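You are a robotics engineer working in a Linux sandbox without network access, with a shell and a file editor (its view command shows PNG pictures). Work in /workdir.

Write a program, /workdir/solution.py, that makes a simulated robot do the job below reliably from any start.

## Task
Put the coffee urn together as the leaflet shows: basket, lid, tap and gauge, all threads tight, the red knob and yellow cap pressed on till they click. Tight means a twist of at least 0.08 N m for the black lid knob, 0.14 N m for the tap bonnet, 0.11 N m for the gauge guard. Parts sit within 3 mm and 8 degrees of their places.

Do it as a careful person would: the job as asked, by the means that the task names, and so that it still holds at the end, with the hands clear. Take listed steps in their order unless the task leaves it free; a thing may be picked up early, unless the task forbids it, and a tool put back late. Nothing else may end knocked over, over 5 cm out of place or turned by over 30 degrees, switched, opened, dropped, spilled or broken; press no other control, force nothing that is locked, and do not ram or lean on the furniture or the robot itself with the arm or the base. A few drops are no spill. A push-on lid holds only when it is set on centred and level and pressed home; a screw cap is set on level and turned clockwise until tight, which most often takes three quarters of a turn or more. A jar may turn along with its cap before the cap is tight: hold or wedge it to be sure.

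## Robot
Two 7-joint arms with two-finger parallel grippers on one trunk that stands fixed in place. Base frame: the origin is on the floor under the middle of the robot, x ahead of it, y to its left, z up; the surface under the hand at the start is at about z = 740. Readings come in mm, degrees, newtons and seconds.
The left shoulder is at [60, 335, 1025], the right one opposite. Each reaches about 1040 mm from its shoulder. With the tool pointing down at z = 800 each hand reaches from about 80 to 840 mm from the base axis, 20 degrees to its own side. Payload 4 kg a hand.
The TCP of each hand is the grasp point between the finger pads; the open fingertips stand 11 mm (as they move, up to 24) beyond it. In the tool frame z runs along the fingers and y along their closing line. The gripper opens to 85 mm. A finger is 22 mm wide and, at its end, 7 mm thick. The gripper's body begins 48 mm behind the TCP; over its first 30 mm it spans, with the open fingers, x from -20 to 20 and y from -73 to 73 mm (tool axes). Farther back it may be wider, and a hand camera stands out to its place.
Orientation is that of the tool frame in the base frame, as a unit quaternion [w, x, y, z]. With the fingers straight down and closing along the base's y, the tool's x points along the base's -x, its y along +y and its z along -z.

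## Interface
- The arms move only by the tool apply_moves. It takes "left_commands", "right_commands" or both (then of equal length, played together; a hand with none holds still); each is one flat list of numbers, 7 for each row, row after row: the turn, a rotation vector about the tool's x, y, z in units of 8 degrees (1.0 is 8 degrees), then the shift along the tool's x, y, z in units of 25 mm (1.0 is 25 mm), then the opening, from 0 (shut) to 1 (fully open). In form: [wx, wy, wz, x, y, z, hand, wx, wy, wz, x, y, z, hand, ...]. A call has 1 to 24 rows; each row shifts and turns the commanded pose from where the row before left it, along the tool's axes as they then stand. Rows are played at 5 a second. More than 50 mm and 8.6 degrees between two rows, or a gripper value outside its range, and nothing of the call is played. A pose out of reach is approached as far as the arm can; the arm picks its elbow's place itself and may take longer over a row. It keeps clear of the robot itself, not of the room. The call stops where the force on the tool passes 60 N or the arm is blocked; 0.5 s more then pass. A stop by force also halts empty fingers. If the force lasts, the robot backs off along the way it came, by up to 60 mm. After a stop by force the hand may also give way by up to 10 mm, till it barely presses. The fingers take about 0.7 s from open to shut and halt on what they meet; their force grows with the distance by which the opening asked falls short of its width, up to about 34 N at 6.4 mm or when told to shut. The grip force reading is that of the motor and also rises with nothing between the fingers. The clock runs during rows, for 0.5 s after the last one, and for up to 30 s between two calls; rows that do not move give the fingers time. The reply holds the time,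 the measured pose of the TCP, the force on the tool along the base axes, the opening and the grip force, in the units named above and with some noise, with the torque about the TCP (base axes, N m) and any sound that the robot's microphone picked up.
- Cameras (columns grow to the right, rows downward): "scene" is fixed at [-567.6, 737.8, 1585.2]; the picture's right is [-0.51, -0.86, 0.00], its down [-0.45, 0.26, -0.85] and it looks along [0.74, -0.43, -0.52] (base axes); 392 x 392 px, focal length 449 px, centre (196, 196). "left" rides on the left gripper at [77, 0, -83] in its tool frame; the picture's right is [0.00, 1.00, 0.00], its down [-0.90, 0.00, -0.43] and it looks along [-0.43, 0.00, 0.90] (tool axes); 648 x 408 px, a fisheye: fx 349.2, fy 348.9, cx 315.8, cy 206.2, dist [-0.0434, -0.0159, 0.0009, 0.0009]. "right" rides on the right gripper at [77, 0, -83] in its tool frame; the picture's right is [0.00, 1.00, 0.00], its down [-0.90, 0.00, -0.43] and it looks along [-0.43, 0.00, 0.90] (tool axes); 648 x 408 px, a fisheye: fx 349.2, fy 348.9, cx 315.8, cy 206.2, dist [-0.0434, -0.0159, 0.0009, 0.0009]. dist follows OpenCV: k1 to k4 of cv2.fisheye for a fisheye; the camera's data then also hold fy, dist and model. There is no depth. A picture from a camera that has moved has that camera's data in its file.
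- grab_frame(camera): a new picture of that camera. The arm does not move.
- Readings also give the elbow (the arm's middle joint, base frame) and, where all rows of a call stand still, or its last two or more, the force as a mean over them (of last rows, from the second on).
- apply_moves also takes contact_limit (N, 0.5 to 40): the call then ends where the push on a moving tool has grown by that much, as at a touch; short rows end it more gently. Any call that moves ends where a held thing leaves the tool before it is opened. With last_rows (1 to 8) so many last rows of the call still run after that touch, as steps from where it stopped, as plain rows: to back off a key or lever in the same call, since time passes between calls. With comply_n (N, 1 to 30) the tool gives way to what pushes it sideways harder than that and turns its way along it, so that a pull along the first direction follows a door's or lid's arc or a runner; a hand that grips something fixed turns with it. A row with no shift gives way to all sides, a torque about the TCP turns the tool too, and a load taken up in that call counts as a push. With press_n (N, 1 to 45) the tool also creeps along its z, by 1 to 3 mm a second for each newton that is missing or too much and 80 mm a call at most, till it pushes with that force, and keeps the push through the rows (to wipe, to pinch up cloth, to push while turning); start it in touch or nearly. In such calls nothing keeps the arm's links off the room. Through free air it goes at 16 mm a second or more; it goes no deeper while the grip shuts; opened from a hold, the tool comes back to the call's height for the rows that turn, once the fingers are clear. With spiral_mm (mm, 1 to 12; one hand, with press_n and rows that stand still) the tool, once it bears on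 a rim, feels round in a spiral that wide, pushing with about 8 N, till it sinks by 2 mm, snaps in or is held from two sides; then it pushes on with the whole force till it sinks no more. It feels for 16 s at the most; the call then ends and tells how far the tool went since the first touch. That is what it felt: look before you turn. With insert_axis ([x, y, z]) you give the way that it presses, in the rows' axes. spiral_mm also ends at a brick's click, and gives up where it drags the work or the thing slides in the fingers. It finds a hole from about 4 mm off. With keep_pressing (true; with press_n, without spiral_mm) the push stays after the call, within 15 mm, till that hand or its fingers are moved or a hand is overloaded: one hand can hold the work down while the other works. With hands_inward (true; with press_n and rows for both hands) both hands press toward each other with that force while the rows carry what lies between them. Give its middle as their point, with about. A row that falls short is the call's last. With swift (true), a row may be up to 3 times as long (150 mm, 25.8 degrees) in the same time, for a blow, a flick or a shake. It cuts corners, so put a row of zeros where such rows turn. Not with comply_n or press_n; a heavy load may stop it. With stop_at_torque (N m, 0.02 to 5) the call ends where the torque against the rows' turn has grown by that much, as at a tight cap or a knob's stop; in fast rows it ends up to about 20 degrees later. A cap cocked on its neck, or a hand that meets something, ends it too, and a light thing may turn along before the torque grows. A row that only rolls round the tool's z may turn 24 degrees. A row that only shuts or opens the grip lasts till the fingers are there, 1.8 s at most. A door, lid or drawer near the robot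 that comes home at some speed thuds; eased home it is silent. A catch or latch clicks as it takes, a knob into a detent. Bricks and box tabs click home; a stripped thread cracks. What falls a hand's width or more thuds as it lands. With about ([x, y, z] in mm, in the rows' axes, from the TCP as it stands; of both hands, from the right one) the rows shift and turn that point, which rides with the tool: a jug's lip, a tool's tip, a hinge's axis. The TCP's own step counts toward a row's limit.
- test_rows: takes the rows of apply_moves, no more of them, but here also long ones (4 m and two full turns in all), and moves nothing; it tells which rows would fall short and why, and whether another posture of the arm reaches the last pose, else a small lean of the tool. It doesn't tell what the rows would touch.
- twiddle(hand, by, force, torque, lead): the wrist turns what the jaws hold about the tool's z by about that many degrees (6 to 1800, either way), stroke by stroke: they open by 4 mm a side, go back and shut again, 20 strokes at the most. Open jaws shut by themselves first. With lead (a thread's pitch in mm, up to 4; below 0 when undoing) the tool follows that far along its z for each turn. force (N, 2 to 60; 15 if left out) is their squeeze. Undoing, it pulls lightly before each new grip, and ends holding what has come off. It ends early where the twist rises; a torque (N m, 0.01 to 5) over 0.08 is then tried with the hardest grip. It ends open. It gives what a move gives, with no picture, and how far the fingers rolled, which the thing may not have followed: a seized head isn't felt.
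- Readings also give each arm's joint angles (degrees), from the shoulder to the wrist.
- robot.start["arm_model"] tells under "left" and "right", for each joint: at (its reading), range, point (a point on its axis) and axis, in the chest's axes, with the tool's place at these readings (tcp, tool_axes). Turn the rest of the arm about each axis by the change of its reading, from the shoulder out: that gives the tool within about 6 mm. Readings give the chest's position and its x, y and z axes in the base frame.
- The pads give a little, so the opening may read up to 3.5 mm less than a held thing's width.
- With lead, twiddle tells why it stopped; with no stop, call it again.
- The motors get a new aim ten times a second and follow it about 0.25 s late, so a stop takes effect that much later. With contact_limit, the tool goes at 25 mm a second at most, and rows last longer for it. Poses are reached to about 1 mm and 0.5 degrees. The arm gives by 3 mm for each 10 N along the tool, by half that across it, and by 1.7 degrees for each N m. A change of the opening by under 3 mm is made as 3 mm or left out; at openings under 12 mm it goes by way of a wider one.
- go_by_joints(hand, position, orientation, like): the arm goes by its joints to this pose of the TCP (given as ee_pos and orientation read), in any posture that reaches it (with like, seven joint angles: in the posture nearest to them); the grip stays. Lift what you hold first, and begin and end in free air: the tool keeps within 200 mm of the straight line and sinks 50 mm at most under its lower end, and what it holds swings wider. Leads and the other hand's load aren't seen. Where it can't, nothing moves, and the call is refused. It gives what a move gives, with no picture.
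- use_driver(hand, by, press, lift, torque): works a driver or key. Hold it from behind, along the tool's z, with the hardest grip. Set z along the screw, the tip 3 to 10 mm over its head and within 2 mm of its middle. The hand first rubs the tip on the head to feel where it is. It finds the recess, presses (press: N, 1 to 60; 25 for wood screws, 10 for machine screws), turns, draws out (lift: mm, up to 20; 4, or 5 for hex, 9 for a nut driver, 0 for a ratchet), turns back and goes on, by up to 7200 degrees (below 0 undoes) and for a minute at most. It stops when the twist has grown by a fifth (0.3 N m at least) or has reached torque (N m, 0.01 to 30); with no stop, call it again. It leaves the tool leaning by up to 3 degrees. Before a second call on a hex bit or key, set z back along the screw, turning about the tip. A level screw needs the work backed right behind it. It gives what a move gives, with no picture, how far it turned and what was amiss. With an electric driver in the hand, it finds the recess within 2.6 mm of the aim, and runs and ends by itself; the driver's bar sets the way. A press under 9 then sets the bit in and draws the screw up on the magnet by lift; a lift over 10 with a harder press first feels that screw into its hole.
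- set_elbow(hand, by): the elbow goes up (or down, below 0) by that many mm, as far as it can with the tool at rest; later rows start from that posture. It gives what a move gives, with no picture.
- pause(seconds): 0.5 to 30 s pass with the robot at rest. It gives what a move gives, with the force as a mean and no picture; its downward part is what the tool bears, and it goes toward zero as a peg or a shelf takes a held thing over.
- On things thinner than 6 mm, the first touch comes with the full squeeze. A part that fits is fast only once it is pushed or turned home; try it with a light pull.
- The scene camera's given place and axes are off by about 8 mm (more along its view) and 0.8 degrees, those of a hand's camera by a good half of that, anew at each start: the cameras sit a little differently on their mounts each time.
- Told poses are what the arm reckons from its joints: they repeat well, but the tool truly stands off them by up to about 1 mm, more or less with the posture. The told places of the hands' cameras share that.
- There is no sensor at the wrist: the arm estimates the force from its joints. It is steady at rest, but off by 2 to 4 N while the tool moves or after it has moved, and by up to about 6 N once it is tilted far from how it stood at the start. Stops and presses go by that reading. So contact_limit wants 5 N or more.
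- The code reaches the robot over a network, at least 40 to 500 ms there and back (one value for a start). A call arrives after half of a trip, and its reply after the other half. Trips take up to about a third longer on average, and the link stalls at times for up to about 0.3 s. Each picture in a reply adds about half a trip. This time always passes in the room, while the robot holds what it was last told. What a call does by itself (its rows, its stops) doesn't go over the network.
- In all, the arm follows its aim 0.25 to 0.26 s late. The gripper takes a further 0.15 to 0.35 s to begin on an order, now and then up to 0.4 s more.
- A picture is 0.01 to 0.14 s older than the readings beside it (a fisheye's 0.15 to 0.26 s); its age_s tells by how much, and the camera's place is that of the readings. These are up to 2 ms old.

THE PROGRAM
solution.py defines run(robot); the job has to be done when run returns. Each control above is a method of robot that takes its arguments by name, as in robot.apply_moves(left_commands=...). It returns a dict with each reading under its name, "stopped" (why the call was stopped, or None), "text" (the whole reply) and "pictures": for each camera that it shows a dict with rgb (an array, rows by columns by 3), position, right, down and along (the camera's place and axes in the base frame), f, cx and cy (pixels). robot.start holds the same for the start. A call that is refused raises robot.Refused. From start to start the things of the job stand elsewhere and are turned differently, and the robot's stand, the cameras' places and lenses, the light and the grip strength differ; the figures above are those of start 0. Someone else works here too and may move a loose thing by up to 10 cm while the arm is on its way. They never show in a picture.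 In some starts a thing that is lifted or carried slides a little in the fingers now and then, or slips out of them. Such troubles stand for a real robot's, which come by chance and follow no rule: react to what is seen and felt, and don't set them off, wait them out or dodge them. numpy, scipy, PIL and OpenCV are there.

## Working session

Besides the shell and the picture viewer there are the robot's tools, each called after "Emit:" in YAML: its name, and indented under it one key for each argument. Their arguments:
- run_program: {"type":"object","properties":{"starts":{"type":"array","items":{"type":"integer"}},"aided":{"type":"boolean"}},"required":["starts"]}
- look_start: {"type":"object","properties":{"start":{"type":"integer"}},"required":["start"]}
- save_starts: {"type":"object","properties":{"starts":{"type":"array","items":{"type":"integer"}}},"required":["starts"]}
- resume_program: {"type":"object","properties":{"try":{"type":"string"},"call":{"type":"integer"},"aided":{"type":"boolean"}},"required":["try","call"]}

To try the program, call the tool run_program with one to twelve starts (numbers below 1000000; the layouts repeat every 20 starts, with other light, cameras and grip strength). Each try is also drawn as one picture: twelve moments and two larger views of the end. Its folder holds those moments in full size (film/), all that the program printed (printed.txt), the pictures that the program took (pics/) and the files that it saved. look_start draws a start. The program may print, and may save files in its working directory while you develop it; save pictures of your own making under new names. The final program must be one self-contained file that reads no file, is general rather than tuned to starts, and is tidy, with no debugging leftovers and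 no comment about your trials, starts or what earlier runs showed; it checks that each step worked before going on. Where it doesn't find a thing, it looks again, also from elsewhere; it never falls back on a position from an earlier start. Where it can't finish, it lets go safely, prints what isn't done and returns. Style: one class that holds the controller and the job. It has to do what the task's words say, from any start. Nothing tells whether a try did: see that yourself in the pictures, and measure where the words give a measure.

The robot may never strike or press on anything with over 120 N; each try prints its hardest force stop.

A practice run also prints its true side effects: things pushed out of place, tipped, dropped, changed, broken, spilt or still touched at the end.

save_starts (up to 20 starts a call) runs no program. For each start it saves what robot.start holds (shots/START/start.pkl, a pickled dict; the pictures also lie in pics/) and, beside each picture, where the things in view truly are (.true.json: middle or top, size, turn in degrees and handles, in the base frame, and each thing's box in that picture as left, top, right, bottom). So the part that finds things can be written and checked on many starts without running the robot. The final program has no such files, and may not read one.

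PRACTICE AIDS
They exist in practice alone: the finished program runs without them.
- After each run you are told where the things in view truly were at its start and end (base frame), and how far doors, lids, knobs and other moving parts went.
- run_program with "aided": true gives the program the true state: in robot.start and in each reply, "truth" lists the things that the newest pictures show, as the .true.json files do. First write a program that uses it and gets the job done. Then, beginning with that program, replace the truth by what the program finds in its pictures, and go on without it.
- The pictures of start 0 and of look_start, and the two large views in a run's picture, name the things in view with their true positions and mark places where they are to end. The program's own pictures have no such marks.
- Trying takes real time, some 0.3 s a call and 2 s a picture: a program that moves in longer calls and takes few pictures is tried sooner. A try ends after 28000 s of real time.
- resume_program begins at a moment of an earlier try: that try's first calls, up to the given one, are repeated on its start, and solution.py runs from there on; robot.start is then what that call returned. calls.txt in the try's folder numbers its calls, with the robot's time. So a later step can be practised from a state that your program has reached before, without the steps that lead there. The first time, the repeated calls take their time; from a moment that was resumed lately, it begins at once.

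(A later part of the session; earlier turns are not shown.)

```bash
cd /workdir && sed -n 1,300p src/p5_job.py
```

```text
    # ---------------------------------------------------------------- setting up the urn

    def set_up_urn(self):
        """Turns and draws the urn to where both arms can work on it."""
        for _ in range(6):
            self.find_urn("right")
            goal = vec(WORK_DISTANCE, np.clip(self.sites[URN][1], -60, 110), TABLE)
            turn = wrap(WORK_SIDE - self.tap_side)
            if abs(turn) < 10 and apart(goal, self.sites[URN]) < 15:
                return
            try:
                self.shift_urn(goal, turn / np.ceil(abs(turn) / 92 + 1e-6))
            except Setback:
                self.leave_rim()
        raise Unfinished("the urn could not be brought within reach")

    def shift_urn(self, goal, turn):
        """Lifts the urn a little by its rim, with both hands, and sets it down at the goal, turned."""
        def pose(hand, share, z):
            side = 90 + (share - 0.5) * turn
            axes = facing(side - 90, pitch)
            pinch = at_height(urn + share * (goal - urn) + 74 * SIDE[hand] * toward(side), z)
            return pinch - 13 * axes[:, 2], axes

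        def both(stations, **options):
            stop = self.follow({hand: [pose(hand, *station) for station in stations] for hand in HANDS}, **options)
            if stop:
                raise Setback(stop)

        urn = self.sites[URN]
        for pitch in range(0, -40, -5):
            if min(self.ease(hand, *pose(hand, share, 985)) for hand in HANDS for share in (0, 1)) > 8:
                break
        for hand in ("right", "left"):
            place, axes = pose(hand, 0, 985)
            self.travel(hand, self.within_reach(hand, place + vec(0, 40 * SIDE[hand], 0), axes), axes, 28.0)
        both([(0, 985)], wait=2)
        both([(0, z) for z in (975, 965, 955, 945)], wait=1, contact_limit=12)
        for hand in HANDS:
            self.opening[hand] = 0.0
        both([(0, 945)], wait=4)
        if not all(1 < self.width(hand) < 8 for hand in HANDS):
            raise Setback("the rim is not between the fingers")
        both([(0, z) for z in (949, 953, 957, 961)], wait=1)
        both([(share, 961) for share in np.linspace(0, 1, 23)[1:]], wait=2)
        both([(1, z) for z in (957, 953, 950, 947, 945)], wait=2)
        self.place_urn(goal, self.tap_side + turn)
        self.leave_rim()

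    def leave_rim(self):
        paths = {}
        for hand in HANDS:
            self.opening[hand] = 28.0
            place, axes = self.aim[hand]
            paths[hand] = [(place, axes)] * 4 + [(place + vec(0, y * SIDE[hand], z), axes)
                                                 for y, z in ((0, 20), (0, 42), (40, 45))]
        self.follow(paths)
        self.park("left")

    # ---------------------------------------------------------------- taking a part

    def discomfort(self, hand, balls, posts, poses):
        """Zero for poses well within the arm's range and clear of things; above 30 they are ruled out."""
        ease = min(self.ease(hand, *pose) for pose in poses)
        outmost = max((SIDE[hand] * (place[1] + balls[:, :3] @ axes[1]) + balls[:, 3]).max() for place, axes in poses)
        room = min(self.clearance(balls, posts, poses), self.outermost[hand] + 125 - outmost)
        return max(30 - ease, 0) * (0.4 if ease > 0 else 3) + max(20 - room, 0) * (1 if room > 0 else 2)

    @staticmethod
    def grip_pose(step, foot, axis, heading, pitch):
        """The tool's pose for gripping a part with that heading and pitch."""
        part, axes, tip = step.part, facing(heading, pitch), fingertip(step.width)
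        sine, cosine = abs(np.sin(np.radians(pitch))), np.cos(np.radians(pitch))
        if abs(axis[2]) > 0.9:
            low, tips = min(foot[2], foot[2] + axis[2] * part.height), step.tips if axis[2] > 0 else 0
            tips = max(tips, 2 + 11 * sine, part.height - 25 if axis[2] < 0 else 0)
            return at_height(foot, low + tips + 4 * cosine) + (4 - tip) * axes[:, 2], axes
        lowest = middle_of(part, foot, axis)[2] - part.lying()[1] + 1.5 + 11 * sine
        if pitch != TIPPING:
            pinch = foot + axis * part.height * (0.72 if part.height > TALL else 0.5)
            return pinch + (min((pinch[2] - lowest) / cosine, 12) - tip) * axes[:, 2], axes
        pinch = foot + axis * (max(0.68 * part.height, min(14, part.height - 1)) - 11 * cosine)
        return at_height(pinch, max(lowest, pinch[2] - 4)) - tip * axes[:, 2], axes

    def best_grip(self, step, view, foot, axis, pitch, headings):
        """The least awkward of some grips, as (discomfort, heading)."""
        hand, opening = step.hand, step.width + 16
        balls, posts = self.bulk(opening), self.posts(but=step.part)
        pads = np.array([(x, side * (step.width / 2 + y), fingertip(opening))
                         for x in (-9, 0, 9) for y in (6, 11, 16) for side in (-1, 1)])
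        grips = []
        for heading in headings:
            place, axes = self.grip_pose(step, foot, axis, heading, pitch)
            cost = self.discomfort(hand, balls, posts, [(place, axes), (place + 45 * UP, axes)])
            cost += abs(wrap(heading)) / 30 + 15 * sum(abs(wrap(heading - bad, 180)) < 35 for bad in self.misses_at(foot))
            if (place + pads @ axes.T)[:, 2].min() < TRAY + 15:
                cost += 25 * roughness(view, place + pads @ axes.T).mean()
            grips.append((cost, heading))
        return min(grips)

    def take(self, step):
        """Gets a part into the hand, upright and held as its step needs it. One that lies, or that can only be
        reached aslant, is first stood up within easy reach."""
        hand, part = step.hand, step.part
        for _ in range(6):
            view, foot, axis = self.find(hand, part)
            if axis[2] > 0.9:
                ways = [(foot, axis, pitch, ALL_ROUND) for pitch in (step.pitch, -15, -30, -45)]
            elif axis[2] < -0.9:
                ways = [(foot, axis, pitch, self.azimuth(hand, foot) + ALL_ROUND) for pitch in (TIPPING, 0, -25)]
            else:
                ends = [(foot, axis)] + [(foot + axis * part.height, -axis)] * part.reversible
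                turns = (180, 0) if part.height > TALL else (0, 180)
                ways = [(*end, TIPPING, [bearing(-end[1])]) for end in ends]
                ways += [(*end, pitch, [bearing(-end[1]) + turn]) for pitch in (0, -20, 20) for turn in turns for end in ends]
            grips = [(*self.best_grip(step, view, *way), *way[:3]) for way in ways]
            print('   grips', [round(g[0]) for g in grips])  # DEV
            _, heading, foot, axis, pitch = min(grips, key=lambda grip: max(grip[0], 30))
            self.misses.append((foot, heading))
            self.grasp(step, foot, axis, heading, pitch)
            self.misses.clear()
            if axis[2] > 0.9 and pitch == step.pitch:
                return
            upright = self.upright_pitch(hand)
            if (-100 if part.height > TALL else TIPPING) < upright < 50:
                pitch = upright
            elif pitch == TIPPING:
                pitch += 90
            self.set_down(step, pitch)
        raise Setback(f"the {part.name} could not be set upright")

    def upright_pitch(self, hand):
        """The tool's pitch at which the held part is upright."""
        x, _, z = self.held[hand].axis
        return float(np.degrees(np.arctan2(-x, -z)))

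    def grasp(self, step, foot, axis, heading, pitch):
        hand, part = step.hand, step.part
        place, axes = self.grip_pose(step, foot, axis, heading, pitch)
        self.travel(hand, self.ascent(hand, place, axes, place[2] + 45)[1][0], axes, step.width + 16)
        view = self.look(hand)
        seen = refine([view], part, foot, axis, freedom_of(axis), (4.0, 2.0, 0.7))
        print('   hover', part.name, seen[0], agreement(view, part, *seen, cue=cue_for(axis))[0], seen[0] - foot, heading, pitch)  # DEV
        if agreement(view, part, *seen, cue=cue_for(axis))[0] < 0.15 or apart(seen[0], foot) > (6 if axis[2] > 0.9 else 9):
            raise Setback(f"the {part.name} is no longer where it was seen")
        foot, axis = seen
        self.maybe_toppled.add(part)
        place, axes = self.grip_pose(step, foot, axis, heading, pitch)
        self.move(hand, at_height(place, self.aim[hand][0][2] - 10), axes)
        self.move(hand, place, axes, step=6, wait=1, contact_limit=9)
        st(self, hand, '   down %s' % (self.place(hand) - place))  # DEV
        if self.place(hand)[2] > place[2] + 3:
            raise Setback(f"something is in the fingers' way at the {part.name}")
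        place, axes = self.place(hand), self.axes(hand)
        self.set_jaws(hand, step.width - step.squeeze)
        width, spare = self.width(hand), 2.5 if axis[2] > 0.9 else 2 * part.radius
        st(self, hand, '   shut')  # DEV
        if not (self.holds(hand) and step.width - 3 - spare < width < step.width + spare):
            raise Setback(f"the {part.name} is not between the fingers")
        offset = (foot - place) @ axes
        self.held[hand] = SimpleNamespace(part=part, foot=offset * [1, 0, 1], axis=unit(axis @ axes * [1, 0, 1]),
                                          width=width)
        self.loose.pop(part, None)
        self.move(hand, self.ascent(hand, *self.aim[hand], place[2] + 24)[1][0], step=8)
        st(self, hand, '   lifted')  # DEV
        if self.state["stopped"] or not self.holds(hand):
            raise Setback(f"the {part.name} did not come up")

    def next_grip_cost(self, step, foot, axis, posts):
        """How awkward it will be to go on with a part that is put down in a pose."""
        ahead, balls = self.azimuth(step.hand, foot), self.bulk(step.width + 16)
        if axis[2] > 0.9:
            ways = [(0, ahead, step.pitch)]
        elif axis[2] < -0.9:
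            ways = [(0, ahead, TIPPING)]
        else:
            ways = [(0, bearing(-axis), TIPPING), (0, bearing(axis), TIPPING)][:1 + step.part.reversible]
            ways += [(40, bearing(-axis), 0)]
        return min(extra + self.discomfort(step.hand, balls, posts, [self.grip_pose(step, foot, axis, *way)])
                   for extra, *way in ways)

    def set_down(self, step, pitch):
        """Puts the held part on a bare spot within easy reach, with the tool at that pitch."""
        hand, part, grip = step.hand, step.part, self.held[step.hand]
        inside = self.outermost[hand] - 130
        view = self.look_from(hand, vec(620, SIDE[hand] * (inside - 60), 1150), facing(0, -22))
        self.check_grip(step, view)
        balls, posts = self.bulk(step.width + 16, grip), self.posts()
        cuts = part.slices(np.zeros(3), UP)
        spots = on_level(view, np.mgrid[100:560:22, 40:280:20].reshape(2, -1).T, TRAY)
        options = []
        for spot in spots[SIDE[hand] * spots[:, 1] < inside]:
            for heading in self.azimuth(hand, spot) + ALL_ROUND[::2]:
                axes = facing(heading, pitch)
                axis = axes @ grip.axis
                low = min(axis[2] * middle[2] - radius * np.hypot(*axis[:2]) for middle, radius in cuts)
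                foot = at_height(spot - axis * part.height / 2, TRAY - low)
                place = foot - axes @ grip.foot
                cost = self.discomfort(hand, balls, posts, [(place, axes), (place + 60 * UP, axes)])
                if cost > 40:
                    continue
                footprint = np.concatenate([circle(14) * (radius + margin) + at_height(foot + axis * middle[2], TRAY)
                                            for middle, radius in cuts for margin in (-radius / 2, 4, 12, 20)])
                cost += 400 * roughness(view, footprint).mean()
                cost += 10 * (1 - sample(colour_map(view, "green"), project(view, footprint)).mean())
                options.append((cost + self.next_grip_cost(step, foot, axis, posts), foot, axis, place, axes))
        if not options:
            raise Unfinished(f"there is no room to put the {part.name} down")
        cost, foot, axis, place, axes = min(options, key=lambda option: option[0])
        print('   set down', cost, foot, axis, bearing(axes[:, 0]), pitch)  # DEV
        self.travel(hand, self.ascent(hand, place, axes, place[2] + 20 + part.height / 8)[1][0], axes)
        self.move(hand, place - 12 * UP, axes, step=2.5, contact_limit=6)
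        self.let_go(step, 45)
        self.loose[part], self.guesses[part] = (foot, axis), [(foot, axis)]

    def let_go(self, step, back):
        """Opens the fingers and draws them back along their length."""
        hand = step.hand
        place, axes = self.aim[hand]
        self.held[hand] = None
        self.set_jaws(hand, max(self.width(hand), step.width) + 14)
        self.move(hand, self.within_reach(hand, place - back * axes[:, 2], axes), step=15, wait=1)

    # ---------------------------------------------------------------- fitting a part

    def heading_at(self, step):
        if step.site is URN:
            return self.azimuth(step.hand, self.sites[URN])
        return self.tap_side + SITES[step.site][1]

    def entry_height(self, step):
        """The top of all that stands where a part is to go."""
        shapes = [step.site, *(other.part for other in self.fitted if other.site is step.site)]
        return max(SEATS[shape] + shape.height for shape in shapes)

    def sight_guide(self, step, view):
        """Where a view shows that which a part goes into or over, or None if it is not near its known place.
        What shows of the rim beside the held lid can only confirm that place."""
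        site, guide = self.sites[step.site], step.guide
        score, foot = locate(view, guide, at_height(site, SEATS[guide]), 9)
        print('   aim', step.part.name, guide.name, round(score, 2), foot, foot - site)  # DEV
        if step.part is LID and self.held[step.hand] and apart(foot, site) < 7:
            foot = site
        return at_height(foot, site[2]) if score > (FAINT if apart(foot, site) < 3 else CLEAR) else None

    def measure_rim(self, step):
        """Measures the urn's rim before the lid is fetched, which will hide most of it."""
        self.travel(step.hand, at_height(self.sites[URN], 1030), facing(self.heading_at(step)), FULL_OPENING)
        foot = self.sight_guide(step, self.look(step.hand))
        if foot is None:
            self.sites_in_doubt = True
            raise Setback("the urn is not where it was")
        self.sites[URN] = foot

    def take_aim(self, step):
        """Holds the part over its place and measures that; returns where its foot is to be let go."""
        hand, part, grip = step.hand, step.part, self.held[step.hand]
        for gap in (55, 80):
            site, axes = self.sites[step.site], facing(self.heading_at(step), self.upright_pitch(hand))
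            depth = grip.foot[2] - CAMERA_PLACE[2]
            back = max(CAMERA_PLACE[0] + 12 - (CAMERA_PLACE[0] - part.radius) * (depth + gap) / depth, 0)
            place = at_height(site - back * axes[:, 0], self.entry_height(step) + gap) - axes @ grip.foot
            self.travel(hand, self.within_reach(hand, place, axes), axes)
            view = self.look(hand)
            self.check_grip(step, view)
            foot = self.sight_guide(step, view)
            if foot is not None:
                if step.guide is step.site or apart(foot, site) > 3.5:
                    self.sites[step.site] = foot
                return at_height(foot, step.release)
        self.sites_in_doubt = True
        raise Setback(f"the {step.guide.name} is not where it was")

    def check_hold(self, step):
        if not self.holds(step.hand) or abs(self.width(step.hand) - self.held[step.hand].width) > 3:
            raise Setback(f"the {step.part.name} has left its place in the fingers")

    def check_grip(self, step, view):
        """Notes how far the held part has slid or turned between the fingers, and leaves it out of the view."""
        def fit(slide, tilt):
            turn = turned([0, tilt, 0])
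            foot, axis = pad + turn @ (grip.foot - pad - slide * grip.axis), turn @ grip.axis
            return agreement(view, part, view.place + view.axes @ foot, view.axes @ axis, 1.2)[0], foot, axis

        self.check_hold(step)
        part, grip = step.part, self.held[step.hand]
        pad = UP * (fingertip(grip.width) - 5)
        tilts = range(-12, 13, 2) if part.height > 40 else [0]
        kept = max(fit(slide, 0)[0] for slide in (-1, 0, 1))
        score, foot, axis = max((fit(slide, tilt) for tilt in tilts for slide in np.arange(part.height - step.tips)),
                                key=lambda entry: entry[0])
        print('   grip', step.part.name, round(kept, 2), round(score, 2), foot - grip.foot, swing(grip.axis, axis)[1])  # DEV
        if score > max(1.8 * kept, 0.27):
            print('   ADOPTED')  # DEV
            grip.foot, grip.axis = foot, axis
        hide(view, part, view.place + view.axes @ grip.foot, view.axes @ grip.axis)

    def insert(self, step):
        """Lowers the held part into its place, feeling for the way where it meets a rim; returns that place."""
```

```bash
cd /workdir && sed -n 300,600p src/p5_job.py
```

```text
        """Lowers the held part into its place, feeling for the way where it meets a rim; returns that place."""
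        hand, grip = step.hand, self.held[step.hand]
        for spread in (1.0, 2.0):
            end = self.take_aim(step)
            entry, axes = at_height(end, self.entry_height(step)), facing(self.heading_at(step), self.upright_pitch(hand))
            offset = axes @ grip.foot
            self.move(hand, entry + 25 * UP - offset, axes)
            self.move(hand, entry + 8 * UP - offset, step=9, wait=1)
            offset = at_height(self.foot_held(hand) - self.aim[hand][0], offset[2])
            shifts = spread * (1 + step.part.radius / 100) * circle(int(2 + 2 * spread))
            for count, shift in enumerate([0 * UP, 0 * UP, *shifts]):
                if count:
                    self.move(hand, at_height(end + shift, self.foot_held(hand)[2] + 3) - offset, axes, wait=1)
                self.move(hand, end + shift - offset - (0 if step.part is WIDE_SPRING else 3) * UP, step=4,
                          contact_limit=9 if count else 6)
                st(self, hand, '   lower %s %s' % (step.part.name, self.foot_held(hand) - end))  # DEV
                self.check_hold(step)
                if self.foot_held(hand)[2] < end[2] + (step.slack if count else min(step.slack, 2.2)):
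                    return end
            self.move(hand, entry + 20 * UP - offset, axes, step=10)
        self.set_down(step, self.upright_pitch(hand))
        raise Setback(f"the {step.part.name} does not go into its place")

    def foot_held(self, hand):
        return self.place(hand) + self.axes(hand) @ self.held[hand].foot

    def stay(self, hand, rows, **options):
        """Plays rows that stand still, for the presses that a call makes by itself."""
        self.follow({hand: [self.aim[hand]] * rows}, **options)
        self.anchor(hand)

    def clicked(self):
        return "snap" in self.sounds or "click" in self.sounds

    def press(self, hand, forces):
        """Presses down harder and harder till there is a click."""
        for force in forces:
            if not self.clicked():
                self.stay(hand, 5, press_n=force)
                st(self, hand, '   press %d' % force)  # DEV

    def poise(self, hand, point, heading):
        """Brings the shut fingertips to just above a point."""
        self.travel(hand, point + (fingertip(0) + 25) * UP, facing(heading))
        self.set_jaws(hand, 0)
        self.move(hand, point + (fingertip(0) + 6) * UP, step=7, wait=1)

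    def press_home(self, step, end):
        """Presses a part on: gently in the fingers, then from above while the left hand holds the urn down."""
        if self.held["right"]:
            self.press("right", (12, 19))
            self.let_go(step, 45)
        if self.clicked():
            return
        outward = self.heading_at(step)
        self.poise("right", end + step.part.height * UP, outward)
        self.poise("left", at_height(self.sites[URN] - 58 * toward(outward), SEATS[LID] + 16), outward + 90)
        self.stay("left", 6, press_n=16, keep_pressing=True)
        st(self, 'left', '   steady')  # DEV
        self.press("right", (25, 31, 38, 45, 45))
        st(self, 'left', '   steady')  # DEV
        for hand in ("right", "left"):
            self.anchor(hand)
            self.move(hand, self.place(hand) + 35 * UP, step=12, wait=1)
        self.park("left")
        self.set_jaws("right", step.width + 14)
        if not self.clicked():
            raise Unfinished(f"the {step.part.name} does not click")

    def roll(self, hand, angle, rate):
        """Poses that roll the tool about its own axis; above zero that is clockwise, seen from above."""
        place, axes = self.aim[hand]
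        return [(place, axes @ turned([0, 0, a])) for a in np.linspace(0, angle, int(abs(angle) / rate) + 2)[1:]]

    def regrip(self, step, place, heading, turn):
        """Opens the fingers, rolls back by about a turn to a heading, and shuts them again at a place."""
        hand = step.hand
        self.anchor(hand)
        self.opening[hand] = step.width + 11
        back = turn + wrap(heading - bearing(self.axes(hand)[:, 0]) - turn)
        self.follow({hand: [self.aim[hand]] * 2 + self.roll(hand, -back, 23)})
        self.anchor(hand)
        self.move(hand, place, facing(heading), step=4)
        self.move(hand, opening=0, wait=1)
        if abs(self.width(hand) - step.width) > 3:
            self.set_jaws(hand, 0)
        if abs(self.width(hand) - step.width) > 3:
            raise Setback(f"the {step.part.name} is not on its thread")

    def tighten(self, step, end):
        """Screws a part down, stroke by stroke, till it resists three times running with a twist well above
        the one asked. The twist is read too roughly for one such stop to be trusted."""
        def grip_place():
            sunk = (step.release - step.seat) * min(self.screwed / THREAD_TURN, 1)
            return end + UP * (step.tips + fingertip(step.width) - sunk)

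        hand, part = step.hand, step.part
        middle, sweep = (self.heading_at(step), 44) if step.site is TAP else (self.azimuth(hand, end), 110)
        if not self.held[hand]:
            self.travel(hand, grip_place() + 45 * UP, facing(self.heading_at(step)), step.width + 14)
            self.move(hand, grip_place(), step=6, wait=1, contact_limit=9)
        self.held[hand] = None
        stops, stroke = 0, sweep
        while stops < 3:
            if self.screwed > 2.2 * THREAD_TURN:
                raise Unfinished(f"the {part.name} does not come tight")
            self.regrip(step, grip_place(), middle + sweep, stroke)
            left = THREAD_TURN - 40 - self.screwed
            if left > 15:
                stop = self.follow({hand: self.roll(hand, min(2 * sweep, left), 15)}, press_n=7, stop_at_torque=0.4)
            else:
                stop = self.follow({hand: self.roll(hand, 88, 4)}, press_n=11 if part is KNOB or left < -150 else 7,
                                   stop_at_torque=step.twist)
            stroke = (middle + sweep - bearing(self.axes(hand)[:, 0]) + 10) % 360 - 10
            self.screwed += stroke
            st(self, hand, '   turn %d' % self.screwed)  # DEV
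            stops = stops + 1 if stop and stroke < 30 else 0
        self.anchor(hand)
        self.let_go(step, 60)
        if self.screwed < THREAD_TURN - 60:
            raise Unfinished(f"the {part.name} binds on its thread")

    def find_seated(self, step, expected):
        """Where a part stands in its place, as the point at which it is let go; None if it is not seen there.
        A part that is expected there needs to show less well."""
        hand, part, site = step.hand, step.part, self.sites[step.site]
        for turn in (0, 20):
            if part in (CUP, SEAL):
                view = self.look_down_on(hand, at_height(site, step.seat), 280 + turn)
            else:
                if turn or not expected:
                    height = max(step.release + step.tips + 84, self.entry_height(step) + 50)
                    self.travel(hand, at_height(site, height), facing(self.heading_at(step) + turn), step.width + 14)
                view = self.look(hand)
            if part in TOP_COILS:
                _, foot = locate(view, step.guide, at_height(site, SEATS[step.guide]), 9)
                score = max(agreement(view, TOP_COILS[part], at_height(foot + vec(x, y, 0), step.seat), UP)[0]
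                            for x in np.arange(-1.6, 1.7, 0.4) for y in np.arange(-1.6, 1.7, 0.4))
            else:
                heights = np.linspace(step.seat, step.release, 3) if step.twist or step.clicks else [step.seat]
                score, foot = max((locate(view, part, at_height(site, z), 9) for z in heights), key=lambda entry: entry[0])
            print('   seat', step.part.name, round(score, 2), step.shows, foot - site, expected)  # DEV
            if score > step.shows * (0.6 if expected else 1.0):
                return at_height(foot, step.release)
        return None

    def check_sunk(self, step):
        """Takes a part up again that has stayed on the mouth of its socket instead of sinking in."""
        view = self.look(step.hand)
        _, socket = locate(view, step.site, self.sites[step.site], 9)
        score, foot = locate(view, step.part, at_height(socket, step.release + 1.5), 9)
        print('   sunk', round(score, 2), foot - socket)  # DEV
        if score > CLEAR and apart(foot, socket) < 3.5:
            self.grasp(step, foot, UP, self.heading_at(step), step.pitch)
            raise Setback(f"the {step.part.name} has not sunk in")

    def recover(self, step):
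        """Sorts a hand out after a setback: it keeps a part that it holds well, and else ends empty and clear."""
        hand, grip = step.hand, self.held[step.hand]
        for each in HANDS:
            self.anchor(each)
        if grip:
            self.set_jaws(hand, self.opening[hand])
        if grip and self.holds(hand):
            shifted, grip.width = abs(self.width(hand) - grip.width) > 3, self.width(hand)
            if shifted:
                self.set_down(step, self.upright_pitch(hand))
            return
        if grip:
            self.guesses[step.part].insert(0, (at_height(self.place(hand), TRAY), UP))
            if apart(self.place(hand), self.sites[step.site]) > 60:
                self.left_there = []
        self.let_go(step, 45)

    def find_urn_again(self, busy):
        """Looks for the urn with the other hand, which is empty."""
        self.travel(busy, *self.ascent(busy, *self.aim[busy], 1060)[-1])
        self.park(busy)
        self.find_urn(OTHER[busy])
        self.park(OTHER[busy])
        self.sites_in_doubt = False

    def try_to_fit(self, step, again):
        hand, part = step.hand, step.part
        if again:
            self.recover(step)
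            self.park(OTHER[hand])
        if self.sites_in_doubt:
            self.find_urn_again(hand)
        end = self.find_seated(step, False) if self.left_there and not self.held[hand] else None
        if end is None:
            if not self.held[hand]:
                self.left_there = []
                if part is LID:
                    self.measure_rim(step)
                self.take(step)
            self.left_there, self.sounds, self.screwed = [step], "", 0.0
            end = self.insert(step)
        if step.clicks:
            self.press_home(step, end)
        elif step.twist:
            self.tighten(step, end)
        elif self.held[hand]:
            self.let_go(step, max(60, self.entry_height(step) + 25 - step.release - step.tips))
        if part is SEAL:
            self.check_sunk(step)
        if self.find_seated(step, True) is None:
            self.sites_in_doubt = True
            raise Setback(f"the {part.name} is not seen in its place")

    def fit(self, step):
        self.misses.clear()
        for attempt in range(8):
            try:
                self.try_to_fit(step, attempt > 0)
            except Setback as setback:
                print(f"{step.part.name}: {setback}; trying again")
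            else:
                self.fitted, self.left_there = self.fitted + [step], []
                return
        raise Unfinished(f"the {step.part.name} could not be fitted")

    # ---------------------------------------------------------------- the job

    def persist(self, action, *arguments):
        """Carries out a move or a look with empty hands, backing off and starting over where it is stopped."""
        for _ in range(3):
            try:
                return action(*arguments)
            except Setback as setback:
                print(f"{setback}; trying again")
                self.back_off()
        raise Unfinished("the arms have no room to move")

    def back_off(self):
        for hand in HANDS:
            self.anchor(hand)
            self.move(hand, *self.ascent(hand, *self.aim[hand], self.place(hand)[2] + 50)[-1], step=15, wait=1)

    def prepare(self):
        for hand in HANDS:
            self.home(hand)
        for hand in HANDS:
            self.persist(self.calibrate, hand)
            self.persist(self.park, hand)
        self.persist(self.set_up_urn)
        self.persist(self.survey, "right")
        self.persist(self.park, "right")
        self.persist(self.survey, "left")

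    def assemble(self):
        busy = STEPS[max(len(self.fitted) - 1, 0)].hand
        for step in STEPS[len(self.fitted):]:
            if step.hand != busy:
                self.persist(self.park, busy)
                busy = step.hand
            self.fit(step)
        self.persist(self.park, busy)

    def give_up(self, reason):
        """Puts down what is held, takes the hands away and tells what is left to do."""
        left = STEPS[len(self.fitted):]
        print(f"Stopped: {reason}. Not fitted: {', '.join(step.part.name for step in left) or 'nothing'}.")
        for step in left[:1]:
            try:
                self.recover(step)
                if self.held[step.hand]:
                    self.set_down(step, self.upright_pitch(step.hand))
            except (Setback, Unfinished, self.robot.Refused) as trouble:
                print(f"The {step.part.name} could not be put down: {trouble}.")
        for hand in HANDS:
            try:
                self.anchor(hand)
                self.park(hand)
            except (Setback, self.robot.Refused) as trouble:
                print(f"The {hand} arm stays where it is: {trouble}.")

    def run(self):
        try:
            self.prepare()
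            self.assemble()
        except (Unfinished, self.robot.Refused) as reason:
            self.give_up(reason)
        else:
            print("The urn is put together.")


def run(robot):
    UrnAssembly(robot).run()
```

```bash
cd /workdir && cat src/p2_vision.py
```

```text
# -------------------------------------------------------------------- cameras

def view_of(picture, place, opening, mount):
    """A hand camera's picture with the tool's pose and the maps that the searches read."""
    u, _, vt = np.linalg.svd(np.column_stack([picture[key] for key in ("right", "down", "along")]))
    axes = u @ vt @ CAMERA_AXES.T
    view = SimpleNamespace(
        place=(place + np.array(picture["position"]) - axes @ CAMERA_PLACE) / 2, axes=axes, opening=opening,
        focal=vec(picture["f"], picture["fy"]), middle=vec(picture["cx"], picture["cy"]) - 0.5,
        bend=np.array(picture["dist"]), maps={},
        image=cv2.GaussianBlur(np.asarray(picture["rgb"], np.float32), (0, 0), 0.7))
    mount_camera(view, mount)
    view.free = ~hand_mask(view)
    return view


def mount_camera(view, mount):
    """Places a view's camera; mount is its shift and turn, in the tool's axes, from where it is told."""
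    view.eye = view.place + view.axes @ (CAMERA_PLACE + mount[:3])
    view.lens = view.axes @ turned(mount[3:]) @ CAMERA_AXES


def fisheye(view, angle):
    return angle * np.polyval([*view.bend[::-1], 1.0], angle * angle)


def project(view, points):
    q = (points - view.eye) @ view.lens
    off = np.hypot(q[..., 0], q[..., 1]) + 1e-9
    angle = np.minimum(np.arctan2(off, q[..., 2]), 1.4)
    return q[..., :2] * (fisheye(view, angle) / off)[..., None] * view.focal + view.middle


def sight(view, pixels):
    m = (np.asarray(pixels, float) - view.middle) / view.focal
    off = np.linalg.norm(m, axis=-1, keepdims=True) + 1e-9
    angle = off.copy()
    for _ in range(8):
        angle *= off / fisheye(view, angle)
    return np.concatenate([m * np.sin(angle) / off, np.cos(angle)], -1) @ view.lens.T


def on_level(view, pixels, z):
    rays = sight(view, pixels)
    return view.eye + rays * (z - view.eye[2]) / np.minimum(rays[..., 2:], -0.05)


def at_pixels(image, pixels):
    """An image's values at pixels, zero outside it."""
    u, v = np.moveaxis(np.round(pixels).astype(int), -1, 0)
    within = (u >= 0) & (v >= 0) & (u < image.shape[1]) & (v < image.shape[0])
    values = image[np.where(within, v, 0), np.where(within, u, 0)]
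    return values * within.reshape(within.shape + (1,) * (image.ndim - 2))


def fill_hull(mask, pixels):
    hull = cv2.convexHull(np.round(np.clip(pixels, -2000, 2000) * 8).astype(np.int32))
    cv2.fillConvexPoly(mask, hull, 1, shift=3)


def hand_mask(view):
    """The pixels that show the fingers, or lie beyond the lens."""
    mask = np.zeros(view.image.shape[:2], np.uint8)
    tip, gap = fingertip(view.opening), view.opening / 2
    links = [(10, [(gap, tip), (gap + 8, tip), (gap + 15, tip - 10), (gap, tip - 38), (gap + 17, tip - 38)]),
             (14, [(gap + 2, tip - 36), (gap + 17, tip - 33), (gap + 2, tip - 55), (gap + 32, tip - 44),
                   (gap + 34, tip - 58)]),
             (20, [(gap + 2, tip - 46), (gap + 15, tip - 44), (6, -70), (20, -80)]),
             (14, [(gap + 22, tip - 47), (gap + 33, tip - 47), (72, -75), (30, -80)])]
    for half, section in links:
        corners = np.array([(x, y, z) for x in (-half, half) for y, z in section])
        corners = (corners[:, None] + corners[None]).reshape(-1, 3) / 2
        for side in (-1, 1):
            fill_hull(mask, project(view, view.place + (corners * [1, side, 1]) @ view.axes.T))
    rows, columns = np.indices(mask.shape)
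    mask[np.hypot(columns - view.middle[0], rows - view.middle[1]) > 0.95 * view.focal[0]] = 1
    mask[[0, -1]] = mask[:, [0, -1]] = 1
    return cv2.dilate(mask, np.ones((5, 5), np.uint8)) > 0


def edge_map(view):
    """For each pixel, the doubled angle of the edge through it, as a vector of length 1 at clear edges."""
    image = np.sqrt(view.image + 8)
    gx, gy = (cv2.Sobel(image, cv2.CV_32F, dx, 1 - dx, scale=1 / 8) for dx in (1, 0))
    strength = (gx * gx + gy * gy).sum(2)
    floor = 0.02 + 4 * np.median(strength[view.free])
    return np.dstack([(gx * gx - gy * gy).sum(2), 2 * (gx * gy).sum(2)]) / (strength + floor)[..., None]


def detail_map(view):
    """For each pixel, a vector of length 1 where there is fine detail, and of length 0 on a bare floor."""
    image = np.sqrt(view.image + 8)
    fine = cv2.GaussianBlur(((image - cv2.GaussianBlur(image, (0, 0), 1.2)) ** 2).sum(2), (0, 0), 1.2) ** 1.5
    return np.dstack([fine / (fine + (0.012 + 5 * np.median(fine[view.free]) ** (2 / 3)) ** 1.5), 0 * fine])


def blurred(view, kind, blur):
    """One of those two maps, blurred, and blank where the picture shows the hand."""
    if kind not in view.maps:
        view.maps[kind] = (kind(view) * view.free[..., None]).astype(np.float32)
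    if (kind, blur) not in view.maps:
        view.maps[kind, blur] = cv2.GaussianBlur(view.maps[kind], (0, 0), blur)
    return view.maps[kind, blur]


def ramp(values, low, high):
    return np.clip((values - low) / (high - low), 0, 1)


def colour_map(view, colour):
    """How well each pixel fits a colour, from 0 to 1."""
    if colour not in view.maps:
        hue, saturation, value = cv2.split(cv2.cvtColor(view.image / 255, cv2.COLOR_RGB2HSV))
        green = ramp(abs(wrap(hue - 135)), 65, 45) * ramp(saturation, 0.1, 0.22)
        if colour in HUES:
            middle, spread, least = HUES[colour]
            fit = ramp(abs(wrap(hue - middle)), spread + 6, spread) * ramp(saturation, least, least + 0.14)
        else:
            tray = np.median(np.append(saturation[green > 0.9], 0.3))
            plain = (1 - green * ramp(saturation / tray, 0.65, 0.9)) * ramp(saturation, 0.6, 0.4)
            light = value / np.percentile(value[view.free], 70)
            fit = {"green": green, "black": ramp(light, 0.8, 0.62), "white": plain * ramp(light, 0.5, 0.75),
                   "steel": 0.25 + 0.75 * cv2.dilate(plain * ramp(value, 0.08, 0.2), np.ones((3, 3))),
                   "mirror": np.ones_like(hue)}[colour]
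        view.maps[colour] = (fit * view.free).astype(np.float32)
    return view.maps[colour]


def sample(image, pixels):
    """An image's values between pixels, zero outside it."""
    values = cv2.remap(image, pixels.reshape(1, -1, 2).astype(np.float32), None, cv2.INTER_LINEAR)
    return values.reshape(pixels.shape[:-1] + image.shape[2:])


# -------------------------------------------------------------------- turned shapes in a picture

FAINT, CLEAR = 0.2, 0.33
SLIDES = np.eye(6)[:2]
SHIFTS = np.diag([1.0, 1.0, 2.0, 0.0, 0.0, 0.0])[:3]


def frame_about(axis, toward_eye):
    """Axes with z along a shape's axis and x toward the eye."""
    across = toward_eye - (toward_eye @ axis) * axis + vec(1e-6, 2e-6, 3e-6)
    x = unit(across - (across @ axis) * axis)
    return np.column_stack([x, np.cross(axis, x), axis])


def unhidden(shape, points, eye):
    """Which points the shape itself leaves in sight; all is in the shape's own axes."""
    steps = np.geomspace(0.8, 2 * shape.radius + shape.height, 40)[:, None, None]
    path = points + steps * unit(eye - points)
    cells = np.stack([np.hypot(path[..., 0], path[..., 1]), path[..., 2]], -1) * SECTION_SCALE
    covered = at_pixels(shape.section, cells).any(0)
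    return ~covered & (points[:, 2] >= shape.shown_from)


def skin_of(shape, foot, axis, eye):
    """Points of a turned shape's surface that are in sight, as offsets from its foot."""
    frame = frame_about(axis, eye - foot)
    return shape.skin[unhidden(shape, shape.skin, (eye - foot) @ frame)] @ frame.T


def edges_of(shape, foot, axis, eye):
    """Points on the edges that a turned shape shows, as offsets from its foot, and their directions."""
    frame = frame_about(axis, eye - foot)
    eye = (eye - foot) @ frame
    points, tangents = [shape.ring_points], [shape.ring_tangents]
    for (r0, z0), (r1, z1) in zip(shape.profile, shape.profile[1:]):
        if z1 - z0 > 2.5:
            cosine = (r0 + (eye[2] - z0) * (r1 - r0) / (z1 - z0)) / (eye[0] + 1e-6)
            if abs(cosine) < 0.97:
                count = int((z1 - z0) / shape.spacing * eye[0] / np.linalg.norm(eye)) + 1
                share = (np.arange(count)[:, None] + 0.5) / count
                for sine in vec(-1, 1) * np.sqrt(1 - cosine ** 2):
                    low, high = vec(r0 * cosine, r0 * sine, z0), vec(r1 * cosine, r1 * sine, z1)
                    points.append(low + share * (high - low))
                    tangents.append(unit(high - low) + 0 * share)
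    points, tangents = np.concatenate(points), np.concatenate(tangents)
    shown = unhidden(shape, points, eye)
    return points[shown] @ frame.T, tangents[shown] @ frame.T


def outline(view, shape, foot, axis):
    """The pixels round a shape's outline, in turn."""
    round_about = circle(30) @ frame_about(axis, view.eye - foot).T
    rings = project(view, foot + shape.profile[:, :1, None] * round_about + shape.profile[:, 1:, None] * axis)
    corner = rings.min((0, 1)) - 1
    rings = 2 * (rings - corner)
    mask = np.zeros(rings.max((0, 1)).astype(int)[::-1] + 3, np.uint8)
    for low, high in zip(rings, rings[1:]):
        fill_hull(mask, np.concatenate([low, high]))
    return max(cv2.findContours(mask, cv2.RETR_EXTERNAL, cv2.CHAIN_APPROX_NONE)[0], key=len)[:, 0] / 2 + corner


def hide(view, shape, foot, axis):
    """Leaves out of a view what a shape covers."""
    mask = cv2.fillPoly(np.zeros(view.free.shape, np.uint8), [np.round(outline(view, shape, foot, axis)).astype(np.int32)], 1)
    covered = cv2.dilate(mask, np.ones((5, 5), np.uint8)) > 0
    for image in (view.free, *view.maps.values()):
        image[covered] = 0


def doubled(normals):
    u, v = normals.T
    return np.column_stack([u * u - v * v, 2 * u * v])


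def edge_cue(view, shape, foot, axis):
    """A shape's edges as a cue: a map, layers of points (from the foot) at which it is read, the weights
    with which the layers add up, and the direction of the edge at each point."""
    points, tangents = edges_of(shape, foot, axis, view.eye)
    here, ahead = project(view, foot + np.stack([points, points + 0.2 * tangents]))
    normals = -doubled(unit(ahead - here))
    return edge_map, points[None], normals[None], normals


def outline_cue(view, shape, foot, axis):
    """Detail just inside a shape's outline and none just outside, as a cue."""
    pixels = outline(view, shape, foot, axis)
    normals = unit(np.roll(pixels, -4, 0) - np.roll(pixels, 4, 0))[::3, ::-1] * [-1, 1]
    layers = pixels[::3] + vec(0.5, 6.0)[:, None, None] * normals
    points = on_level(view, layers, middle_of(shape, foot, axis)[2]) - foot
    return detail_map, points, np.multiply.outer([1, -1], np.tile([1, 0], (len(normals), 1))), doubled(normals)


def cue_for(axis):
    """Edges place a standing shape best; a lying one shows too many lines of its own."""
    return edge_cue if abs(axis[2]) > 0.9 else outline_cue


def balanced(fits, normals):
    """The mean fit of a cue's points, with half the weight on those whose direction fits worst."""
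    main = unit(normals.sum(0))
    kinds = np.maximum(normals @ np.array([main, -main, [-main[1], main[0]], [main[1], -main[0]]]).T + 0.1, 0)
    return (fits.mean(-1) + (fits @ (kinds / (kinds.sum(0) + 1e-6))).min(-1)) / 2


def agreement(view, shape, foot, axis, blur=0.7, cue=edge_cue):
    """How well a picture bears a pose out (up to 1), and the share of the cue that it could show."""
    kind, points, weights, normals = cue(view, shape, foot, axis)
    pixels, skin = project(view, foot + points), project(view, foot + skin_of(shape, foot, axis, view.eye))
    seen, skin_seen = at_pixels(view.free, pixels).all(0), at_pixels(view.free, skin)
    if seen.sum() < 8 or not skin_seen.any():
        return 0.0, 0.0
    fit = balanced((sample(blurred(view, kind, blur), pixels) * weights).sum((0, 2))[seen], normals[seen])
    return float(fit * sample(colour_map(view, shape.colour), skin)[skin_seen].mean()), float(seen.mean())


def refine(views, shape, foot, axis, freedom, blurs=(2.0, 0.7)):
    """Moves a pose, by the rows of freedom (a shift and a turn about the middle), to where it fits best."""
    freedom = np.array(freedom, float)
    for blur in blurs:
        half = axis * shape.height / 2
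        cues = [(view, *cue_for(axis)(view, shape, foot, axis)) for view in views]

        def misfit(amounts):
            change = amounts @ freedom
            turn = turned(change[3:]).T
            total = 0.0
            for view, kind, points, weights, normals in cues:
                pixels = project(view, foot + half + change[:3] + (points - half) @ turn)
                total -= (sample(blurred(view, kind, blur), pixels) * weights).sum() / len(normals)
            return total

        simplex = np.vstack([np.zeros(len(freedom)), np.eye(len(freedom)) * blur])
        change = minimize(misfit, simplex[0], method="Nelder-Mead",
                          options={"initial_simplex": simplex, "xatol": 0.04 * blur, "fatol": 1.0}).x @ freedom
        axis = turned(change[3:]) @ axis
        foot = foot + half + change[:3] - axis * shape.height / 2
    return foot, axis


def scan(view, shape, level, axes, wanted, count):
    """The likeliest poses of a shape whose middle is on a level, with one of the axes, where wanted(places)."""
    scale = view.focal[0] / max(view.eye[2] - level, 60.0)
    stride = int(np.clip(round(scale * shape.radius / 9), 1 if len(axes) == 1 else 2, 4))
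    pad, tile, cue = 200, 54 if len(axes) == 1 else 108, cue_for(axes[0])
    image = blurred(view, edge_map if cue is edge_cue else detail_map, max(0.7 * stride, 1.0))
    image, colours = np.pad(image.view(np.complex64)[..., 0], pad), np.pad(colour_map(view, shape.colour), pad)
    found = []
    for top, left in np.ndindex(-(-view.free.shape[0] // tile), -(-view.free.shape[1] // tile)):
        grid = np.mgrid[left * tile:(left + 1) * tile:stride, top * tile:(top + 1) * tile:stride].T
        places = on_level(view, grid, level)
        keep = wanted(places) & at_pixels(view.free, grid)
        if not keep.any():
            continue
        rows, columns = np.nonzero(keep)
        row, column = int(rows.mean()), int(columns.mean())

        def values(source, offsets):
            """A map at offsets from each kept place, reckoned along one row and one column of the tile."""
            across, down = (project(view, line[:, None] + offsets) for line in (places[row], places[:, column]))
            across, down = (np.round(p).astype(int) @ [1, source.shape[1]] for p in (across + pad, down - down[row]))
            return source.take(across[columns] + down[rows], mode="clip")

        best = []
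        for axis in axes:
            half = axis * shape.height / 2
            foot = places[row, column] - half
            _, points, weights, normals = cue(view, shape, foot, axis)
            pick = np.linspace(0, len(normals) - 1, 70).astype(int)
            fits = sum((values(image, layer[pick] - half) * (weight[pick] @ [1, -1j]).astype(np.complex64)).real
                       for layer, weight in zip(points, weights))
            skin = skin_of(shape, foot, axis, view.eye)
            score = balanced(fits, normals[pick]) * values(colours, skin[::len(skin) // 16 + 1] - half).mean(1)
            best.append((score.max(), places[keep][score.argmax()] - half, axis))
        found += sorted(best, key=lambda entry: -entry[0])[:2]
    return [entry[1:] for entry in sorted(found, key=lambda entry: -entry[0])[:count]]


def support(views, shape, foot, axis):
    """How well the pictures together bear out that a loose part has a pose."""
    scores, shares = np.array([agreement(view, shape, foot, axis, cue=cue)
                               for view in views for cue in (edge_cue, outline_cue)]).T
    coiled = shape in TOP_COILS and abs(axis[2]) < 0.9  # from the side, a spring's outline is broken up
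    return float(scores @ shares ** 2 / max((shares ** 2).sum(), 1.6)) * (1.4 if coiled else 1.0)


def floor_at(views, shape, foot, axis):
    """The height of what a thing stands on: the green tray or the table."""
    green = []
    for view in views:
        pixels = project(view, foot + outline_cue(view, shape, foot, axis)[1][1])
        places = on_level(view, pixels, TRAY)
        beside = np.any([near(middle, radius + 25)(places) for middle, radius in shape.slices(foot, axis)], 0)
        green += list(sample(colour_map(view, "green"), pixels)[beside & at_pixels(view.free, pixels)])
    return TRAY if sum(green) > 0.35 * len(green) else TABLE


def roughness(view, points):
    """How much detail shows at points: near 0 on a bare floor, 1 where they are not in the picture."""
    pixels = project(view, points)
    return np.where(at_pixels(view.free, pixels), ramp(at_pixels(blurred(view, detail_map, 0.7), pixels)[..., 0], 0.2, 0.9), 1)


def freedom_of(axis):
    """The ways in which a thing may be shifted on its floor."""
    if abs(axis[2]) > 0.9:
        return SLIDES
    return [[*(2 * unit(at_height(axis, 0))), 0, 0, 0], [*unit(np.cross(UP, axis)), 0, 0, 0], [0, 0, 0, 0, 0, 1.5]]


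def search(views, shape, wanted, toppled, count=3):
    """Poses of a loose part as (support, foot, axis), the best first."""
    attitudes = [([UP], shape.height / 2, 1.0)]
    if toppled and shape.radius < 30:
        slope, height = shape.lying()
        turns = circle(max(int(shape.height / 2), 18))
        attitudes.append((turns * np.cos(slope) + UP * np.sin(slope), height, 1.0))
        if not shape.reversible:
            attitudes.append(([-UP], shape.height / 2, 0.85))
    found = []
    for axes, height, weight in attitudes:
        for view in views:
            poses = scan(view, shape, TRAY - 2 + height, axes, wanted, count)
            if len(axes) > 1:
                poses += [(foot + axis * shape.height * [1, 1, 0], axis * [-1, -1, 1]) for foot, axis in poses[:2]]
            for foot, axis in poses:
                middle = foot + axis * shape.height / 2
                middle = on_level(view, project(view, middle), floor_at([view], shape, foot, axis) + height)
                showing = [v for v in views if v is view or at_pixels(v.free, project(v, middle[None]))[0]]
                pose = refine(showing, shape, middle - axis * shape.height / 2, axis, freedom_of(axis))
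                if wanted(middle_of(shape, *pose)[None])[0]:
                    found.append((weight * support(showing, shape, *pose), *pose))
    best = []
    for entry in sorted(found, key=lambda entry: -entry[0]):
        if all(apart(middle_of(shape, *entry[1:]), middle_of(shape, *other[1:])) > 12 for other in best):
            best.append(entry)
    return best


def confirm(views, shape, foot, axis):
    """How well two pictures both bear out a pose, as (support, foot, axis). They may give it another height."""
    def rated(pose):
        low, high = sorted(support([view], shape, *pose) for view in views)
        return min((low + high) / 2, 1.5 * low), *pose

    level = rated(refine(views, shape, foot, axis, freedom_of(axis)))
    free = rated(refine(views, shape, foot, axis, [*freedom_of(axis), SHIFTS[2]], (3.0, 1.5, 0.7)))
    rise = free[1][2] - foot[2]
    return free if free[0] > 1.1 * level[0] and 3 < abs(rise) and -7 < rise < 15 and free[1][2] > TABLE - 2 else level


def middle_of(shape, foot, axis):
    return foot + axis * shape.height / 2


def mount_from(views, mark, foot):
    """How a camera sits on its hand, from views of a flat part that stands near foot, at that height."""
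    mount, face = np.zeros(6), UP * mark.profile[2, 1]
    for first in (True, False):
        pixels = []
        for view in views:
            mount_camera(view, mount)
            guesses = first and scan(view, mark, foot[2] + mark.height / 2, [UP], near(foot, 45), 1)
            seen, _ = refine([view], mark, guesses[0][0] if guesses else foot, UP, SHIFTS, (3.0, 1.5, 0.7))
            pixels.append(project(view, seen + face))

        def misfit(unknowns):
            for view in views:
                mount_camera(view, unknowns[:6])
            point = at_height(unknowns[6:], foot[2]) + face
            return np.concatenate([*(project(view, point) - pixel for view, pixel in zip(views, pixels)),
                                   unknowns[:6] * [0.02, 0.02, 0.02, 0.2, 0.2, 0.2]])

        fit = least_squares(misfit, [*mount, *foot[:2]], loss="soft_l1", f_scale=0.3)
        mount, foot = fit.x[:6], at_height(fit.x[6:], foot[2])
    print('calib', mount, foot, abs(fit.fun[:-6]).round(2))  # DEV
    return mount, np.percentile(abs(fit.fun[:-6]), 75)


def near(place, distance):
    return lambda places: np.linalg.norm((places - place)[..., :2], axis=-1) < distance


def locate(view, shape, guess, distance):
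    """The likeliest foot of an upright shape on the level of a guess and near it, as (support, foot)."""
    starts = scan(view, shape, guess[2] + shape.height / 2, [UP], near(guess, distance), 3)
    feet = [refine([view], shape, foot, UP, SLIDES, (2.5, 0.7))[0] for foot, _ in [(guess, UP), *starts]]
    scored = [(agreement(view, shape, foot, UP)[0], foot) for foot in feet]
    return max(scored, key=lambda entry: entry[0] - 0.1 * apart(entry[1], guess) / distance)


def handle_side(view, urn):
    """The direction, up to a half turn, in which the urn's black handles stand out."""
    shade = np.log(view.image.mean(2) + 10)

    def contrast(side):
        gains = []
        for turn in (0, 180):
            middle, along = at_height(urn + HANDLE_REACH * toward(side + turn), HANDLE_HEIGHT), toward(side + turn + 90)
            bar = middle + np.outer(np.arange(-27, 28, 3), along)
            on, beside = project(view, bar), project(view, bar + 9 * toward(side + turn))
            seen = at_pixels(view.free, on) & at_pixels(view.free, beside)
            gains.append(np.clip(sample(shade, beside) - sample(shade, on), -0.6, 0.6) * seen)
        return np.mean(gains)

    return max(np.arange(0.0, 180.0, 1.0), key=contrast)


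def fixtures_in(view, urn, side):
    """How well a picture shows the tap and the socket about a side of the urn, and at which side it does best."""
    def score(angle):
        return np.mean([agreement(view, fixture, fixture_foot(fixture, urn, angle), UP, 1.2)[0] for fixture in (TAP, SOCKET)])

    return max((score(angle), wrap(angle)) for angle in side + np.arange(-8, 8.1, 0.5))


def fixture_foot(fixture, urn, tap_side):
    reach, turn, z = SITES[fixture]
    return at_height(urn + reach * toward(tap_side + turn), z)
```

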